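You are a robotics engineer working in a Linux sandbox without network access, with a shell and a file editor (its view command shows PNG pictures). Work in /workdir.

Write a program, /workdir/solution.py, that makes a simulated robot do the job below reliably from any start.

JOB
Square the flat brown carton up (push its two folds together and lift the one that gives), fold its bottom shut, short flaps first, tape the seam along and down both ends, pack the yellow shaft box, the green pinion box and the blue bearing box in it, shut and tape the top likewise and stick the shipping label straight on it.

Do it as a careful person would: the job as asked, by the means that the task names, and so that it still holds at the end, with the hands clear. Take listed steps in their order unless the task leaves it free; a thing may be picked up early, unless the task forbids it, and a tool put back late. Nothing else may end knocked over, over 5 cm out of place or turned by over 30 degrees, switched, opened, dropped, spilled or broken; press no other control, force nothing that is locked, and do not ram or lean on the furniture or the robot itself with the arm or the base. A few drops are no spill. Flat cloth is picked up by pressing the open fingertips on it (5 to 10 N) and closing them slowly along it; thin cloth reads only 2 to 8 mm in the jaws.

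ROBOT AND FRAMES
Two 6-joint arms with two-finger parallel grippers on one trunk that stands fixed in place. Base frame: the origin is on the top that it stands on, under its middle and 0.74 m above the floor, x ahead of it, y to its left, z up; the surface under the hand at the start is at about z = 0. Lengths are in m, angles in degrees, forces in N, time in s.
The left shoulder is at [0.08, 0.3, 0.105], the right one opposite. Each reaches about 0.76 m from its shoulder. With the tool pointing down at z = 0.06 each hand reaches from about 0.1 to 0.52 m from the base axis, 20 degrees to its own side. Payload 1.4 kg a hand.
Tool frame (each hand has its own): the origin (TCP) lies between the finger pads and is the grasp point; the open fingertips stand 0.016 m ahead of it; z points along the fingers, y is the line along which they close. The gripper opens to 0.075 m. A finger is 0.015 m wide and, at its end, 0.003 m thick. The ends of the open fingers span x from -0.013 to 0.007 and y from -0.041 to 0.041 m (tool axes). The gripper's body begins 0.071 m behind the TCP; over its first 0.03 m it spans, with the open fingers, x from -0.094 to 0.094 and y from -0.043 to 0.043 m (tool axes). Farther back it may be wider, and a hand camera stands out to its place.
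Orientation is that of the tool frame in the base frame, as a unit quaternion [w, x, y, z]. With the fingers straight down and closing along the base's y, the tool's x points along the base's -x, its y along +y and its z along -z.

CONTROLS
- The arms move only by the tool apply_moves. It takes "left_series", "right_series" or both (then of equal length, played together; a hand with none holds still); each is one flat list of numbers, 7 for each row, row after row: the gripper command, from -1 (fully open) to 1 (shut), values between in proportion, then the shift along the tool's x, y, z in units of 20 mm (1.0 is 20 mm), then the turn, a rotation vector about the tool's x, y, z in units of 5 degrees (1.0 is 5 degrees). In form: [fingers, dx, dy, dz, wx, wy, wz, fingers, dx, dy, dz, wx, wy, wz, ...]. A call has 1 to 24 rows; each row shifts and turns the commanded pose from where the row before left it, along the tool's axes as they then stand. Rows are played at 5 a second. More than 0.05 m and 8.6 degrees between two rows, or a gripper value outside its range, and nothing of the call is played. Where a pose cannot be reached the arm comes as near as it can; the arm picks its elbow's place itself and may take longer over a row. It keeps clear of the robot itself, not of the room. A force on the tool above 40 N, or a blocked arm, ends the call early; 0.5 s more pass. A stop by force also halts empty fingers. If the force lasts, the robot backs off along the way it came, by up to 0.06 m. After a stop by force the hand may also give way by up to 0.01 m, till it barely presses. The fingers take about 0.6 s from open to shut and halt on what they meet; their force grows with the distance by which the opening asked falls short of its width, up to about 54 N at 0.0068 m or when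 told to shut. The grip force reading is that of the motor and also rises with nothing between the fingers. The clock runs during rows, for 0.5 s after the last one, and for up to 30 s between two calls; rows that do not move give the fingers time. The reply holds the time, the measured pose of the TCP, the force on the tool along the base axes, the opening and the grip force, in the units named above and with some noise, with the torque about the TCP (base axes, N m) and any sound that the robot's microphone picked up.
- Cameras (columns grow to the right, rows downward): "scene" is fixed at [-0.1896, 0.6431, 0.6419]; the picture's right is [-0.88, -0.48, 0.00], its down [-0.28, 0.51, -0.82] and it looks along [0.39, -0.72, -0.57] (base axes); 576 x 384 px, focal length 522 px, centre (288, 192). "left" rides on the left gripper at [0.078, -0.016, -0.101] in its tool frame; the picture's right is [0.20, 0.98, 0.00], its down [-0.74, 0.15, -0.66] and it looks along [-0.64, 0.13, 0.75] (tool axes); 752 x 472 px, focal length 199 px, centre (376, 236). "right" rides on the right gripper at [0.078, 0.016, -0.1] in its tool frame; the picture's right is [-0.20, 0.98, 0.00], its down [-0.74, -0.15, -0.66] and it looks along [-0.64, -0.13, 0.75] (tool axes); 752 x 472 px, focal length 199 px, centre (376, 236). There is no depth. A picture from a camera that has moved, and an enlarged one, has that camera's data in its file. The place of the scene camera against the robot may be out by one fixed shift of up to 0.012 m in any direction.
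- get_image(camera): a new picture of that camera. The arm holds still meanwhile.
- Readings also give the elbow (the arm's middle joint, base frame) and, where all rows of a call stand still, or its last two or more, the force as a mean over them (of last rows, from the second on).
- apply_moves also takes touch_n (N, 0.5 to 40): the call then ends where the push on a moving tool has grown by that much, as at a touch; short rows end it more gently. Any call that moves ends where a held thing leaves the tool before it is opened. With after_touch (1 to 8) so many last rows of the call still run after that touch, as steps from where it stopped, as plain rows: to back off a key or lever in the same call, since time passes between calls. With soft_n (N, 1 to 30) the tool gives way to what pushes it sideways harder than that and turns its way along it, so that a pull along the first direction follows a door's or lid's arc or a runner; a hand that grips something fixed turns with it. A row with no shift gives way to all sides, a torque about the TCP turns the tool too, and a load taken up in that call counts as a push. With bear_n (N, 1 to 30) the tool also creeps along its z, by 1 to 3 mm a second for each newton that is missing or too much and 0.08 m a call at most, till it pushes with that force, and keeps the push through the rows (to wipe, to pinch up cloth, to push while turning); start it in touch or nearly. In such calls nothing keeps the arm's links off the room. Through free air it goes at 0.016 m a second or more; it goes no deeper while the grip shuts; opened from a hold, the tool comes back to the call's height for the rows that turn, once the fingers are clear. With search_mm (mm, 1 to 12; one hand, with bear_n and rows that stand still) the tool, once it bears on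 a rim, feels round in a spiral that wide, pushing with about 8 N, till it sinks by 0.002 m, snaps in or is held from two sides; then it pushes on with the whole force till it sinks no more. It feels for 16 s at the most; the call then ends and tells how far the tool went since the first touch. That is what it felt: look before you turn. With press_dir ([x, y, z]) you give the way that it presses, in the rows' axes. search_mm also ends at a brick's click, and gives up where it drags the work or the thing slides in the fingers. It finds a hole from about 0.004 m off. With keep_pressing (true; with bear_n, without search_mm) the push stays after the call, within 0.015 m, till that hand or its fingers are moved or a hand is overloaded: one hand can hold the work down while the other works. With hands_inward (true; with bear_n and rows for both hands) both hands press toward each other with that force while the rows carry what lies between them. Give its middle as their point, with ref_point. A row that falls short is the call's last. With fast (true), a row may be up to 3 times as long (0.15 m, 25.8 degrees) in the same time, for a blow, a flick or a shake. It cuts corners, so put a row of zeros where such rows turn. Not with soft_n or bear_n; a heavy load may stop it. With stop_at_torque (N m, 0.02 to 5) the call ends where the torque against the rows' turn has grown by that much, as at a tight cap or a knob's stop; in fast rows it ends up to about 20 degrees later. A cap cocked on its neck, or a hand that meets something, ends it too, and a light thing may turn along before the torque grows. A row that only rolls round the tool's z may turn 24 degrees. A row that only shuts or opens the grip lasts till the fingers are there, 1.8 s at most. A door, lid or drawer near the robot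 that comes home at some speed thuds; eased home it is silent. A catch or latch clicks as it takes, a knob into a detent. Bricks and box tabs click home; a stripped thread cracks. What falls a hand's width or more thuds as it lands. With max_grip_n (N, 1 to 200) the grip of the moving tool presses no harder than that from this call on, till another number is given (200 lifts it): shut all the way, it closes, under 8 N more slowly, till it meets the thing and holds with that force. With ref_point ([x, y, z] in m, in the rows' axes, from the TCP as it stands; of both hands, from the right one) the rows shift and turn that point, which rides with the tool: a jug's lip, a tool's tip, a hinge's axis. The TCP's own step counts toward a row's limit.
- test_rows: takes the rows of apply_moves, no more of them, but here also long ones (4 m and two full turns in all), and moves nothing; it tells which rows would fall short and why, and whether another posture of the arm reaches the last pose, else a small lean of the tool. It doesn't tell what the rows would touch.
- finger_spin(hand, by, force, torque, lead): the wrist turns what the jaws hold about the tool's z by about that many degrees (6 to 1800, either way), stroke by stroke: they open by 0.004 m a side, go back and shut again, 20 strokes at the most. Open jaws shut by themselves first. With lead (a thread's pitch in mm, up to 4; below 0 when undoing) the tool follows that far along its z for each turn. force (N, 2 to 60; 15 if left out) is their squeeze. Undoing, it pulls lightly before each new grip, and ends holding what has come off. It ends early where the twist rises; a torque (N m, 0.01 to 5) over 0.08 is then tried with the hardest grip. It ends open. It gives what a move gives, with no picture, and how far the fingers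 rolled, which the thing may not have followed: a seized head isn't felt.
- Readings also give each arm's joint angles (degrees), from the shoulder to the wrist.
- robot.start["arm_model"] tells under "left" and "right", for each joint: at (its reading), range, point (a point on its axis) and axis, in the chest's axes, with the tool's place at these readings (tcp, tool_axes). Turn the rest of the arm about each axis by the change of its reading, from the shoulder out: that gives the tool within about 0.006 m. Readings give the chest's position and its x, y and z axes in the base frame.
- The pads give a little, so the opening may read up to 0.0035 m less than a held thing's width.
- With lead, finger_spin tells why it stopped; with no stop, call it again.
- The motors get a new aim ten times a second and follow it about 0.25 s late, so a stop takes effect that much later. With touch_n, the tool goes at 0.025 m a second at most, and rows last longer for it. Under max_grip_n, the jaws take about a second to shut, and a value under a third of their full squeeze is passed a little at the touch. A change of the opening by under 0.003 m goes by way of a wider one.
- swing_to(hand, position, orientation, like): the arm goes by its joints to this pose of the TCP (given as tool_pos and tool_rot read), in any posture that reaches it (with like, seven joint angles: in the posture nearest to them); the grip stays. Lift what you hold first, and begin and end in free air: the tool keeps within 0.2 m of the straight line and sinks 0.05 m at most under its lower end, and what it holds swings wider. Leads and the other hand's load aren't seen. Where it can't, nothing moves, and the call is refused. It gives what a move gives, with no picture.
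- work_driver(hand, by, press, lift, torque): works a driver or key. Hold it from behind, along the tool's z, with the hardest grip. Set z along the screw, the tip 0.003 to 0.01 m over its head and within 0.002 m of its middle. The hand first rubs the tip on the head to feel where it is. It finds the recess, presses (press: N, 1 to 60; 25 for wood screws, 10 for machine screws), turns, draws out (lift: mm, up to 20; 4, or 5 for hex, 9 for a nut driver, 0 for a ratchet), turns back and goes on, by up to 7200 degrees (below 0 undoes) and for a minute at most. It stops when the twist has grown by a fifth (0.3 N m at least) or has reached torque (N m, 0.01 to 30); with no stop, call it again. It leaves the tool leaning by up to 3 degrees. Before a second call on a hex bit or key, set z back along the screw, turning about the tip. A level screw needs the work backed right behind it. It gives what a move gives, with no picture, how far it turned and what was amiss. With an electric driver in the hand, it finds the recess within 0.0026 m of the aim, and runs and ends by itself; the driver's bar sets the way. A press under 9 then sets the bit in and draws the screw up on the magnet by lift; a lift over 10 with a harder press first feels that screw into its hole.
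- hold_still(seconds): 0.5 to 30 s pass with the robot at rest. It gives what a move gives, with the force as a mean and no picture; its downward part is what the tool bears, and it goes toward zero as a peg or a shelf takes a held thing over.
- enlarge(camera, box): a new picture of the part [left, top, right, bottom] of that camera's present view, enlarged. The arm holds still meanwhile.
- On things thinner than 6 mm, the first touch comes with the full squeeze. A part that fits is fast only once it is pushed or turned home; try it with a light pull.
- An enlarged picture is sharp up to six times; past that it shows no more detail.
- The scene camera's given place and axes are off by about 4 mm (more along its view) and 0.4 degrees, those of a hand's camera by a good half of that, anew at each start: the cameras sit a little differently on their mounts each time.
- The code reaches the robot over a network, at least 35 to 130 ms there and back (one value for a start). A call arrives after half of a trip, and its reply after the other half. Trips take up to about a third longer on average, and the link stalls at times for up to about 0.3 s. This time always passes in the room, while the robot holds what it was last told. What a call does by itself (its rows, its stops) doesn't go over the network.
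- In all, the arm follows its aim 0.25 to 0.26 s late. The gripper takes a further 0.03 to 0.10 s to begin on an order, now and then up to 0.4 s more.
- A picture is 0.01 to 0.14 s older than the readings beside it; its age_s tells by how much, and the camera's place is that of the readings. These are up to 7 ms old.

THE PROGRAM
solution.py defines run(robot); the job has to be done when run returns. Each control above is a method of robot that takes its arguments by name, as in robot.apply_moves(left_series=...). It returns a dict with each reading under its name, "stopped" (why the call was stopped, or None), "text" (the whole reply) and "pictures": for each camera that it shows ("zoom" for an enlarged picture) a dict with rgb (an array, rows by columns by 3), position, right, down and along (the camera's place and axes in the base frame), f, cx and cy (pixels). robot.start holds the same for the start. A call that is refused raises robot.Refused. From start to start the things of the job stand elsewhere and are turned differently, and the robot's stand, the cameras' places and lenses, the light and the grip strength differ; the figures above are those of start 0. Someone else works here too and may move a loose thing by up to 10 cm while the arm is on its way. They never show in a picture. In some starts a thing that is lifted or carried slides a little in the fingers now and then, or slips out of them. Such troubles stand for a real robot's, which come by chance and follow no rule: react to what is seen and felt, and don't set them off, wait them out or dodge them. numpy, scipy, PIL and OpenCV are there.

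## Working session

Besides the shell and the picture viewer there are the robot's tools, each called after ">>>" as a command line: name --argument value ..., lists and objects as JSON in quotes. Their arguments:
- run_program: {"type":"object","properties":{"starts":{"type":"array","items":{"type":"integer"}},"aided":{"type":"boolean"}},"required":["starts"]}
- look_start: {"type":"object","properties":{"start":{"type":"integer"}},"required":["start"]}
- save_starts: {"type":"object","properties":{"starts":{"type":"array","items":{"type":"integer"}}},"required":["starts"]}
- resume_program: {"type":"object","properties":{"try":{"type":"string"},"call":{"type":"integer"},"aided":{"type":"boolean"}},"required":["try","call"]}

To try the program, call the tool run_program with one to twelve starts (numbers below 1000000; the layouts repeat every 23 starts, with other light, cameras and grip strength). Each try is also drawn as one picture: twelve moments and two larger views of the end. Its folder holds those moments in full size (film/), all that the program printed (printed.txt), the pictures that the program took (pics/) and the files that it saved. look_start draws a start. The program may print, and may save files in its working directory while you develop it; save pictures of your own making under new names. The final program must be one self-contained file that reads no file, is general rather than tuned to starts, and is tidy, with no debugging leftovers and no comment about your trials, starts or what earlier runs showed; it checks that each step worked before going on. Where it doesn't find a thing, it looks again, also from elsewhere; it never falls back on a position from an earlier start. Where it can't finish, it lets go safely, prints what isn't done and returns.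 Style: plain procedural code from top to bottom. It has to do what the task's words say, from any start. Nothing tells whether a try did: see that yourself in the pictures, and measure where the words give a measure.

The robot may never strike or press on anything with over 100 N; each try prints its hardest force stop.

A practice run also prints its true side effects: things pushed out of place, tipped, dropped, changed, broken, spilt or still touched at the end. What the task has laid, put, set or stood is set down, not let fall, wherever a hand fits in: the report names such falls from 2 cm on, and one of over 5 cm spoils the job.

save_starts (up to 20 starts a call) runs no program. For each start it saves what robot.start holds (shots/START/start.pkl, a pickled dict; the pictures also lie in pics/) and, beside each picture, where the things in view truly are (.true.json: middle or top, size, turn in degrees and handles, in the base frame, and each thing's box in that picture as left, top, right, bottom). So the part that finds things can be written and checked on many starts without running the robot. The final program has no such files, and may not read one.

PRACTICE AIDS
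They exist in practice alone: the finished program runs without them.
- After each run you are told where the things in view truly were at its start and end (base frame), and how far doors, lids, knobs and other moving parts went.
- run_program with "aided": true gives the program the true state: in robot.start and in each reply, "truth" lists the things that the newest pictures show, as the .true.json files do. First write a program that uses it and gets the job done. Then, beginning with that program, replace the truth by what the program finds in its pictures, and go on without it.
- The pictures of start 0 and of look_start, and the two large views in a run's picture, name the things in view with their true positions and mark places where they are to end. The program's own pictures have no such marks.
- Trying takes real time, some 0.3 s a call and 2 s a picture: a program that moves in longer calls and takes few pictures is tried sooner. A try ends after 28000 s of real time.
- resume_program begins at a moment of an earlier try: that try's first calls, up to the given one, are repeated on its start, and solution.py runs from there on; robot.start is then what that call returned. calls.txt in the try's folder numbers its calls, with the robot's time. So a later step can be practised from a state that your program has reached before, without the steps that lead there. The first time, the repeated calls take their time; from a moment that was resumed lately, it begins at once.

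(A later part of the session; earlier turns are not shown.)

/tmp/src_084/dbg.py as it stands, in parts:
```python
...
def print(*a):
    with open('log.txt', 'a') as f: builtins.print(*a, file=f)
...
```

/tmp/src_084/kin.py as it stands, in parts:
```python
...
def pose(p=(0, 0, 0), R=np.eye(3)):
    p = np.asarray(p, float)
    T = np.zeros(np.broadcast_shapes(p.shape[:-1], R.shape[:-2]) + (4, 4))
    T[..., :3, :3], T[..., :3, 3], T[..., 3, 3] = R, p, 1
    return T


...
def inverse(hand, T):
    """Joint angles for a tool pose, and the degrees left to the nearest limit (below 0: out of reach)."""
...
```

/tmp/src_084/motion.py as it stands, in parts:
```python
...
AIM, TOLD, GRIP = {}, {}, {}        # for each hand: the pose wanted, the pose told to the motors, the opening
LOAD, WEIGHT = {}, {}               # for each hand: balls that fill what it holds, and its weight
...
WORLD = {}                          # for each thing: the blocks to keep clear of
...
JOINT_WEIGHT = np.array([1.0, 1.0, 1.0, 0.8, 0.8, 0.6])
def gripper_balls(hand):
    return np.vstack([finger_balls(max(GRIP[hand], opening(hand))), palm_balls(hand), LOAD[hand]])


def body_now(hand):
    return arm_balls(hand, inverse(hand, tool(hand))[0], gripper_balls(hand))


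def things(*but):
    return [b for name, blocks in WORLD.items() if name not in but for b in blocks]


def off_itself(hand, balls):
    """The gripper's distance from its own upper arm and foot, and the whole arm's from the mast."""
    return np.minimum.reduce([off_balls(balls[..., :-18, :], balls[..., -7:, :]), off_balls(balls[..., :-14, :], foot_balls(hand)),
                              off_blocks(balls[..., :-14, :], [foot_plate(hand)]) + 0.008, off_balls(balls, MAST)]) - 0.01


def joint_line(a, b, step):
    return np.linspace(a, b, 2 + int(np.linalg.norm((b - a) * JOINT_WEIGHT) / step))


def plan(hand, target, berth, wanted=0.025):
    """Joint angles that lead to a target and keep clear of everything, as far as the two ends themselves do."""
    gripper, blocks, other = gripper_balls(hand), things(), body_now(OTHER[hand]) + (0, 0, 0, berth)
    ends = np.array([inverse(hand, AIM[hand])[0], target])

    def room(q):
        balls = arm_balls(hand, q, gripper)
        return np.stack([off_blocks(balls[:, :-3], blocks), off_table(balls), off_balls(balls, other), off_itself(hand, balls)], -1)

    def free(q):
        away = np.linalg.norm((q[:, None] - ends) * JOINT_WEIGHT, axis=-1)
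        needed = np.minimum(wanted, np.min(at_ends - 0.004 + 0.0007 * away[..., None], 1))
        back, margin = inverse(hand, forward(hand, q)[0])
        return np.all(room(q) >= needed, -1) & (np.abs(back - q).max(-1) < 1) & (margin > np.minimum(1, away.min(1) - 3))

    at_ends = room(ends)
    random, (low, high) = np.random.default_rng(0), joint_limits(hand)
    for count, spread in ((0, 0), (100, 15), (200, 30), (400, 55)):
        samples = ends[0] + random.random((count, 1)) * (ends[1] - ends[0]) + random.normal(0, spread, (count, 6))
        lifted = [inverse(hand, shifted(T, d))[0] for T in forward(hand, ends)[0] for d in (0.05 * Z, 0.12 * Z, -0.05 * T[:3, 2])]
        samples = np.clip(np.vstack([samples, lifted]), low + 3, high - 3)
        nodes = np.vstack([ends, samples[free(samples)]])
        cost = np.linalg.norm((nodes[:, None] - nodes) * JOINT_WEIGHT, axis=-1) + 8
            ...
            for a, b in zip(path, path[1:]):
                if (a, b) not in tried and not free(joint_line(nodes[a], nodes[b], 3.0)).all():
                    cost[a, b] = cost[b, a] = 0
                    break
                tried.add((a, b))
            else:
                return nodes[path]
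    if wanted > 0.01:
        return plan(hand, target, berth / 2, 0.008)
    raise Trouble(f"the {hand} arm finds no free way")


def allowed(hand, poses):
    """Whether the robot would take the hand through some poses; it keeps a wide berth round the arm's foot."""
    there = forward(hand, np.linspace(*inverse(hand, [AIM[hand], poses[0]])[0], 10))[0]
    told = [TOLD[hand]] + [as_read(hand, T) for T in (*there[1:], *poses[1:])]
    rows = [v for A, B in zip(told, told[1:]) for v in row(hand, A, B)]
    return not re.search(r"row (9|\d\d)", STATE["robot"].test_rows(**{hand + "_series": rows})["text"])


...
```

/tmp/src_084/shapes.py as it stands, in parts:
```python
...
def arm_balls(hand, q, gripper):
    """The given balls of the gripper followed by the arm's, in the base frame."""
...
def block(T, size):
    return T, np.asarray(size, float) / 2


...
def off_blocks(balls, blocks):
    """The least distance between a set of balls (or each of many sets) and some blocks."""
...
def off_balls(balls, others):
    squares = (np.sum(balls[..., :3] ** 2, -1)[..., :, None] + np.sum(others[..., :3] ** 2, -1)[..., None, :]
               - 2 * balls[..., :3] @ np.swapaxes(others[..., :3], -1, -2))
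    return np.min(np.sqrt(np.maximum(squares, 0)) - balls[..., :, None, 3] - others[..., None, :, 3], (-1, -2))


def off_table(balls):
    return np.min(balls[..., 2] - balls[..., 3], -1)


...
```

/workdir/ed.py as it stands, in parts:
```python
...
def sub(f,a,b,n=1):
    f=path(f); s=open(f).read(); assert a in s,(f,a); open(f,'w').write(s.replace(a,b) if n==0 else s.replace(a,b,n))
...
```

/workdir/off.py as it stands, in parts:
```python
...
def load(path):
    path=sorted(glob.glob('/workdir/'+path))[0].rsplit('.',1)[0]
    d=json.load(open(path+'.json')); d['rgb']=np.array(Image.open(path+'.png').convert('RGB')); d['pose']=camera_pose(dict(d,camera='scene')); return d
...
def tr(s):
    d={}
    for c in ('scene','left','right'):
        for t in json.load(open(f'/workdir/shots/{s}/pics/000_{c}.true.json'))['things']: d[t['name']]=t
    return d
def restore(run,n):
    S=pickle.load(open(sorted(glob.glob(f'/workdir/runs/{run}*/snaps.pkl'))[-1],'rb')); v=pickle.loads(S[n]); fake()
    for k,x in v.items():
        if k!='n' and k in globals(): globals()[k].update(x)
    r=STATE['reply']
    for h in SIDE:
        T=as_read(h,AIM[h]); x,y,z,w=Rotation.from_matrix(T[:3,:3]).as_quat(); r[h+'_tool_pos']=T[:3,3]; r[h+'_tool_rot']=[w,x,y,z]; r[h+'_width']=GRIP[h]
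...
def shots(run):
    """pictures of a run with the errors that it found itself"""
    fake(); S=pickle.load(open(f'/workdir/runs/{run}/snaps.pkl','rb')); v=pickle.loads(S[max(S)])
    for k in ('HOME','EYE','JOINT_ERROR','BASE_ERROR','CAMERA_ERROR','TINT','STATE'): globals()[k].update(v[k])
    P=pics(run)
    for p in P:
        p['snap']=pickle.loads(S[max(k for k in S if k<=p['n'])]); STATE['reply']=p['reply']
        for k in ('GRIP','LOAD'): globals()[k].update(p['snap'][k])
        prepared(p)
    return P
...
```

```bash
cd /workdir && cat > /tmp/a.py <<'E'
exec(open('off.py').read())
for s in range(23):
    try: d=tr(s)
    except Exception as e: print(s,'none'); continue
    g=d.get('red tape gun'); l=d.get('leaflet'); f=d.get('label feeder')
    key=lambda t:t.get('centre',t.get('middle'))
    print(s, 'leaflet',l and (np.round(key(l)[:2],2),l.get('yaw')), 'gun',g and (np.round(key(g)[:2],2),g.get('yaw')),'feeder',f and np.round(key(f)[:2],2))
E
python3 /tmp/a.py; cat src/calibrate.py | sed -n 1,90p
```

```text
0 leaflet (array([ 0.39, -0.15]), -94.0) gun (array([ 0.07, -0.53]), 86.0) feeder [ 0.26 -0.48]
1 leaflet None gun (array([0.23, 0.64]), -82.0) feeder None
2 leaflet (array([ 0.42, -0.1 ]), -104.0) gun (array([ 0.16, -0.55]), 83.0) feeder [ 0.35 -0.44]
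3 leaflet None gun (array([0.28, 0.69]), -82.0) feeder None
4 leaflet None gun None feeder None
5 leaflet None gun (array([0.26, 0.67]), -90.0) feeder None
6 leaflet None gun (array([0.23, 0.59]), -82.0) feeder [0.01 0.5 ]
7 leaflet None gun (array([0.28, 0.69]), -82.0) feeder None
8 leaflet None gun (array([0.28, 0.64]), -82.0) feeder [0.06 0.55]
9 leaflet None gun (array([0.28, 0.69]), -82.0) feeder None
10 leaflet None gun (array([0.28, 0.64]), -82.0) feeder [0.06 0.55]
11 leaflet None gun (array([0.23, 0.64]), -82.0) feeder None
12 leaflet (array([ 0.48, -0.2 ]), -87.0) gun (array([ 0.13, -0.62]), 103.0) feeder [ 0.34 -0.53]
13 leaflet None gun (array([0.23, 0.64]), -82.0) feeder None
14 leaflet None gun (array([0.23, 0.64]), -82.0) feeder None
15 leaflet None gun (array([0.28, 0.69]), -82.0) feeder None
16 leaflet None gun (array([0.23, 0.64]), -82.0) feeder None
17 leaflet None gun (array([0.23, 0.64]), -82.0) feeder None
18 leaflet None gun (array([0.28, 0.69]), -82.0) feeder None
19 leaflet None gun (array([0.28, 0.59]), -82.0) feeder [0.06 0.5 ]
20 leaflet None gun (array([0.23, 0.64]), -82.0) feeder None
21 leaflet None gun (array([0.23, 0.64]), -82.0) feeder None
22 leaflet None gun (array([0.23, 0.64]), -82.0) feeder None


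# ---------------------------------------------------------------- finding the arms' own errors
# The motors read a few degrees off. Marks in the room that show in two pictures from one hand
# tell how its camera has truly moved, and thereby these errors.

JOINT_DOUBT = np.array([0.25, 0.25, 0.25, 3.0, 1.3, 1.6])


def landmarks(picture):
    """Directions and descriptors of marks, found where the wide picture is redrawn true to angles."""
    u, v = np.meshgrid(np.arange(-420, 420) / 700, np.arange(-340, 340) / 700)
    depth = np.maximum(1 - u * u - v * v, 0.01) / 2 / picture["f"]
    columns, rows = np.float32(u / depth + picture["cx"] - 0.5), np.float32(v / depth + picture["cy"] - 0.5)
    grey = cv2.remap(cv2.cvtColor(picture["rgb"], cv2.COLOR_RGB2GRAY), columns, rows, cv2.INTER_CUBIC)
    usable = cv2.erode(cv2.remap(np.uint8(~picture["robot"]), columns, rows, cv2.INTER_NEAREST), np.ones((9, 9)))
    points, descriptors = cv2.SIFT_create(1500, contrastThreshold=0.015).detectAndCompute(grey, usable)
    uv = (np.reshape([p.pt for p in points], (-1, 2)) - (420.25, 340.25)) / 700
    return unit(np.column_stack([2 * uv, 1 - np.sum(uv ** 2, 1)])), np.float32(unit(np.sqrt(descriptors))) if points else None


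def shared_marks(pictures):
    """For marks that show in two pictures: the numbers of these, and the directions in either."""
    marks, found = [landmarks(p) for p in pictures], []
    for i, j in zip(*np.triu_indices(len(pictures), 1)):
        if min(len(marks[i][0]), len(marks[j][0])) > 20:
            unlike = 1 - marks[i][1] @ marks[j][1].T
            partner, (best, second) = unlike.argmin(1), np.partition(unlike, 1, axis=1)[:, :2].T
            sure = np.flatnonzero((best < np.minimum(0.05, 0.55 * second)) & (unlike.argmin(0)[partner] == range(len(partner))))
            found += [(i, j, marks[i][0][k], marks[j][0][partner[k]]) for k in sure if len(sure) >= 20]
    if len(found) < 300:
        raise Trouble("the hand cameras see too little of the room")
    return [np.array(column) for column in zip(*found)]


def set_errors(hand, errors):
    """The motors' zero is such that the tool's place is read rightly in the posture in which the robot starts."""
    JOINT_ERROR[hand], BASE_ERROR[hand] = errors, np.zeros(3)
    BASE_ERROR[hand] = HOME[hand][:3, 3] - as_true(hand, HOME[hand])[:3, 3]
    AIM[hand] = as_true(hand, TOLD[hand])


def solve_errors(pictures):
    """Find the errors with which the two rays to each mark meet. Returns the places where they clearly do."""
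    i, j, first, second = shared_marks(pictures)

    def sight_lines():
        eyes = np.array([camera_pose(p) for p in pictures])
        return eyes[i, :3, 3], eyes[j, :3, 3], np.einsum("nij,nj->ni", eyes[i, :3, :3], first), np.einsum("nij,nj->ni", eyes[j, :3, :3], second)

    def misses(x):
        for hand, part in zip(SIDE, x.reshape(2, -1)):
            set_errors(hand, part[:6] * JOINT_DOUBT)
            CAMERA_ERROR[hand] = pose(0.002 * part[6:9], turned_by(0.004 * part[9:]))
        here, there, a, b = sight_lines()
        across = unit(here - there)
        return np.sum(np.cross(a, b) * across, 1) / np.sqrt(2.001 - np.sum(a * across, 1) ** 2 - np.sum(b * across, 1) ** 2)

    x = np.zeros(24)
    for scale in (0.04, 0.025, 0.015, 0.008, 0.004, 0.003, 0.002, 0.002):
        now = misses(x)
        weights = 0.3 / scale / (1 + (now / scale) ** 2)
        slopes = np.array([(misses(x + 0.01 * e) - now) * 100 * weights for e in np.eye(24)])
        x = x - np.linalg.solve(slopes @ slopes.T + np.eye(24), slopes @ (weights * now) + x)
    print("   calibration", len(i), np.mean(np.abs(misses(x)) < 0.003).round(2), *[JOINT_ERROR[h].round(1) for h in SIDE])  # DBG
    if np.mean(np.abs(misses(x)) < 0.003) < 0.35:
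        raise Trouble("the pictures of the room don't agree")
    here, there, a, b = sight_lines()
    normal = np.cross(a, b)
    spread = np.sum(normal ** 2, 1) + 1e-9
    places = here + a * (np.sum(np.cross(there - here, b) * normal, 1) / spread)[:, None]
    return places[(spread > 0.02) & (np.abs(misses(x)) < 0.006)]


def look_round():
    """Picture the room and the table from high postures of both arms, and learn the arms' errors from that.

    Returns the pictures and the places of marks in them."""
    postures = [(10, -20, 85, 85, 0, 0), (55, -20, 85, 85, 0, 0), (65, -20, 80, 65, 0, 80), (25, -20, 80, 65, 0, 80),
                (10, -20, 85, 80, 40, 0), (10, -20, 85, 80, -40, 0), (-35, -20, 85, 85, 0, 0), (-35, -20, 80, 60, 0, 0),
                (-20, -20, 80, 65, 0, -80), (25, -20, 80, 65, 0, -80), rest_pose("left")]
    pictures = []
    for hand in SIDE:
        q = inverse(hand, AIM[hand])[0]
        travel(hand, (q[0], *postures[0][1:5], q[5]))
        for q in postures:
            travel(hand, mirrored(hand, q))
            pictures.append(take(hand))
    marks = solve_errors(pictures)
    return [dict(p, pose=camera_pose(p)) for p in pictures], marks
```

```bash
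cd /workdir && cat ed.py && python3 - <<'E'
exec(open('ed.py').read())
sub('motion','''    """Joint angles that lead to a target and keep clear of everything, as far as the two ends themselves do."""
    gripper, blocks, other = gripper_balls(hand), things(), body_now(OTHER[hand]) + (0, 0, 0, berth)
    ends = np.array([inverse(hand, AIM[hand])[0], target])

    def room(q):
        balls = arm_balls(hand, q, gripper)
        return np.stack([off_blocks(balls[:, :-3], blocks), off_table(balls), off_balls(balls, other), off_itself(hand, balls)], -1)
''','''    """Joint angles that lead to a target and keep clear of everything, as far as the two ends themselves do.

    Walls are supposed just beyond the work. A heavy load may tip in the fingers, so it passes high over the label."""
    gripper, other = gripper_balls(hand), body_now(OTHER[hand]) + (0, 0, 0, berth)
    ends = np.array([inverse(hand, AIM[hand])[0], target])
    widest = max(0.68, np.abs(arm_balls(hand, ends, gripper)[..., 1]).max()) + 0.08
    blocks = things() + [block(pose(SIDE[hand] * (widest + 0.5) * Y), (3, 1, 3)), block(pose(-0.78 * X), (1, 3, 3))]
    droop = (0, 0, 3 * wanted * bool(WEIGHT[hand]), 0)

    def room(q):
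        balls = arm_balls(hand, q, gripper)
        return np.stack([off_blocks(balls[:, :-3], blocks), off_blocks(balls[:, :len(gripper)] - droop, WORLD.get(LABEL, [])),
                         off_table(balls), off_balls(balls, other), off_itself(hand, balls)], -1)
''')
E
cat > replan.py <<'E'
exec(open('off.py').read())
import time
new_plan=plan
src=open('/tmp/src_084/motion.py').read(); src=src[src.index('def plan('):src.index('def allowed(')].replace('def plan(','def old_plan(').replace('return plan(','return old_plan(')
exec(src)
def stats(hand,c):
    g=gripper_balls(hand); q=np.vstack([joint_line(a,b,4) for a,b in zip(c,c[1:])]); B=arm_balls(hand,q,g)
    return 'n%d len %.0f y %.2f x %.2f label %.3f'%(len(c),np.linalg.norm(np.diff(c,axis=0)*JOINT_WEIGHT,axis=1).sum(),(np.abs(B[...,1])+B[...,3]).max(),(B[...,0]-B[...,3]).min(),off_blocks(B[:,:len(g)],WORLD.get(LABEL,[])).min())
for run in sys.argv[1:]:
    S=pickle.load(open(f'runs/{run}/snaps.pkl','rb')); ns=[n for n in sorted(S) if n>70]; count=0
    A={n:pickle.loads(S[n])['AIM'] for n in ns}
    k=0
    while k<len(ns)-2:
        n=ns[k]; k+=1
        restore(run,n)
        for hand in SIDE:
            d=lambda a,b:np.abs(inverse(hand,A[a][hand])[0]-inverse(hand,A[b][hand])[0]).max()
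            if d(n,ns[k])>35 and np.allclose(A[n][OTHER[hand]],A[ns[k]][OTHER[hand]]):
                while WEIGHT[hand] and d(ns[k],ns[k+1])>30: k+=1
                q=inverse(hand,A[ns[k]][hand])[0]; out=[]
                for f in (old_plan,new_plan):
                    t=time.time()
                    try: out.append(stats(hand,f(hand,q,0.0)))
                    except Trouble as e: out.append(str(e))
                count+=1
                if out[0]!=out[1] or WEIGHT[hand]: print(run,n,hand,'GUN' if WEIGHT[hand] else '',out[0],'->',out[1] if out[0]!=out[1] else 'same','%.1fs'%(time.time()-t))
    print(run,count,'plans')
E
(python3 replan.py 084_start232 084_start235 084_start219 > /tmp/o1 2>&1 &) ; python3 replan.py 084_start209 084_start230 084_start217; sleep 10; cat /tmp/o1
```

```text
def path(f): return f if '.' in f else f'/workdir/src/{f}.py'
def sub(f,a,b,n=1):
    f=path(f); s=open(f).read(); assert a in s,(f,a); open(f,'w').write(s.replace(a,b) if n==0 else s.replace(a,b,n))
def cut(f,a,b,new=''):
    """replace from the start of a up to the start of b (or the end)"""
    f=path(f); s=open(f).read(); i=s.index(a); j=s.index(b,i+1) if b else len(s); open(f,'w').write(s[:i]+new+s[j:])
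084_start209 136 right  n3 len 124 y 0.66 x -0.09 label 0.023 -> n3 len 136 y 0.69 x -0.09 label 0.047 0.5s
084_start209 149 right GUN n3 len 145 y 0.72 x 0.02 label 0.040 -> n4 len 160 y 0.71 x -0.04 label 0.052 0.6s
084_start209 166 left GUN n2 len 75 y 0.45 x 0.03 label 0.347 -> same 0.0s
084_start209 309 left GUN n4 len 178 y 0.45 x -0.02 label 0.255 -> same 0.6s
084_start209 349 left GUN n3 len 102 y 0.45 x 0.02 label 0.460 -> same 0.0s
084_start209 541 left GUN n3 len 184 y 0.47 x -0.03 label 0.310 -> same 0.1s
084_start209 581 left GUN n3 len 109 y 0.45 x 0.03 label 0.439 -> same 0.2s
084_start209 675 left GUN n3 len 86 y 0.45 x 0.03 label 0.247 -> same 0.0s
084_start209 691 right GUN n3 len 132 y 0.72 x 0.02 label 0.036 -> n3 len 133 y 0.71 x -0.03 label 0.049 0.2s
084_start209 133 plans
084_start230 135 right GUN n3 len 156 y 0.71 x 0.01 label 0.043 -> n4 len 188 y 0.71 x -0.01 label 0.043 1.4s
084_start230 152 left GUN n2 len 79 y 0.45 x 0.02 label 0.385 -> same 0.0s
084_start230 270 left GUN n4 len 174 y 0.45 x -0.02 label 0.283 -> same 0.5s
084_start230 309 left GUN n4 len 119 y 0.45 x 0.02 label 0.509 -> same 0.1s
084_start230 440 left GUN n4 len 181 y 0.47 x -0.05 label 0.317 -> same 0.7s
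084_start230 478 left GUN n3 len 107 y 0.44 x 0.03 label 0.475 -> same 0.2s
084_start230 585 left GUN n4 len 93 y 0.45 x 0.02 label 0.261 -> same 0.0s
084_start230 601 right GUN n3 len 147 y 0.71 x 0.01 label 0.039 -> n4 len 168 y 0.71 x -0.04 label 0.051 0.5s
084_start230 115 plans
084_start217 219 left GUN n3 len 211 y 0.75 x -0.03 label 0.075 -> same 0.6s
084_start217 258 left GUN n2 len 110 y 0.75 x 0.04 label 0.075 -> same 0.0s
084_start217 394 left GUN n3 len 222 y 0.75 x -0.03 label 0.071 -> same 0.6s
084_start217 434 left GUN n2 len 123 y 0.75 x 0.04 label 0.071 -> same 0.0s
084_start217 87 plans
084_start232 118 right  n3 len 124 y 0.66 x -0.09 label 0.023 -> n3 len 135 y 0.69 x -0.09 label 0.046 0.5s
084_start232 133 right GUN n3 len 97 y 0.58 x 0.02 label 0.031 -> n3 len 102 y 0.58 x 0.01 label 0.029 0.1s
084_start232 150 left GUN n2 len 77 y 0.45 x 0.03 label 0.347 -> same 0.0s
084_start232 271 left GUN n4 len 177 y 0.46 x -0.02 label 0.267 -> same 0.5s
084_start232 309 left GUN n3 len 101 y 0.45 x 0.02 label 0.450 -> same 0.0s
084_start232 466 left GUN n5 len 176 y 0.47 x -0.05 label 0.331 -> same 0.6s
084_start232 503 left GUN n3 len 114 y 0.45 x 0.02 label 0.423 -> same 0.0s
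084_start232 105 plans
084_start235 230 left GUN n4 len 208 y 0.79 x 0.05 label 0.069 -> same 0.1s
084_start235 233 left GUN n4 len 183 y 0.45 x 0.00 label 0.532 -> same 0.1s
084_start235 291 left GUN n3 len 150 y 0.78 x 0.05 label 0.069 -> same 0.0s
084_start235 329 left GUN n3 len 215 y 0.78 x -0.04 label 0.067 -> same 0.4s
084_start235 372 left GUN n2 len 120 y 0.78 x 0.05 label 0.067 -> same 0.0s
084_start235 507 left GUN n3 len 235 y 0.78 x -0.02 label 0.066 -> same 0.6s
084_start235 549 left GUN n3 len 141 y 0.78 x 0.05 label 0.066 -> same 0.0s
084_start235 103 plans
084_start219 133 right GUN n3 len 151 y 0.73 x 0.02 label 0.030 -> n3 len 156 y 0.73 x -0.03 label 0.086 0.3s
084_start219 150 left GUN n2 len 77 y 0.45 x 0.04 label 0.418 -> same 0.0s
084_start219 284 left GUN n4 len 177 y 0.45 x -0.01 label 0.309 -> same 0.6s
084_start219 323 left GUN n3 len 99 y 0.45 x 0.02 label 0.541 -> same 0.0s
084_start219 454 left GUN n4 len 182 y 0.47 x -0.06 label 0.383 -> same 0.6s
084_start219 491 left GUN n3 len 106 y 0.45 x 0.05 label 0.508 -> same 0.2s
084_start219 599 left GUN n4 len 108 y 0.46 x 0.02 label 0.384 -> same 0.0s
084_start219 615 right GUN n3 len 140 y 0.73 x 0.02 label 0.031 -> n3 len 142 y 0.73 x -0.02 label 0.078 0.3s
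084_start219 120 plans
```

```bash
cd /workdir && grep -c "aside -0.011" runs/08[0234]_*/log.txt | grep -v ":0"; cat > /tmp/a.py <<'E'
import re,glob
# first-touch outcome per pass
n=k=0
for f in sorted(glob.glob('runs/08[0234]_*/log.txt')):
    L=open(f).read().splitlines(); out=[]
    for i,l in enumerate(L):
        if l.strip().startswith('hub'):
            g=[x for x in L[i:i+22] if x.startswith('#')][:6]
            if len(g)<6: continue
            r=['rip' in x for x in g]; n+=1
            if not any(r[:3]): k+=1; out.append(re.sub(r'#\d+ ','',g[2])+' => '+re.sub(r'#\d+ ','',g[5]))
    if out: print(f.split('/')[1],*out,sep=' | ')
print(n,k)
E
python3 /tmp/a.py
```

```text
runs/080_start145/log.txt:1
runs/082_start161/log.txt:1
runs/082_start166/log.txt:1
runs/082_start168/log.txt:1
runs/082_start175/log.txt:1
runs/082_start179/log.txt:1
runs/082_start180/log.txt:1
runs/083_start203/log.txt:1
runs/083_start211/log.txt:1
runs/083_start215/log.txt:1
runs/084_start220/log.txt:1
runs/084_start235/log.txt:2
080_start145 | d[9 -1 3] a78 err[-11 -3 -8] K[-0 2] 0  => d[10 -1 4] a78 err[-11 -3 -7] K[-0 13] 0 
082_start168 | d[11 2 1] a79 err[-13 2 -8] K[-0 -3] 0  => d[11 0 2] a79 err[-13 2 -8] K[0 8] 0 
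082_start175 | d[13 2 -3] a79 err[-14 5 -11] K[0 -1] 0  => d[13 -0 -2] a79 err[-14 4 -11] K[0 10] 0 rip
082_start179 | d[11 3 -4] a79 err[-8 -2 -10] K[3 3] -0  => d[12 0 -4] a79 err[-9 -3 -10] K[3 14] -0 
083_start215 | d[10 0 0] a78 err[-10 -9 -10] K[3 -1] -0  => d[10 -1 -1] a77 err[-10 -9 -11] K[3 -1] -0 
084_start209 | d[ 5 24 -34] a79 err[-2 -2 -5] K[5 5] 2  => d[24 2 -5] a78 err[-5 -2 -4] K[17 2] -2 rip
084_start235 | d[11 2 -7] a78 err[-8 9 -8] K[2 -3] 2  => d[17 1 -6] a78 err[-8 8 -8] K[9 0] 5 
105 7
```

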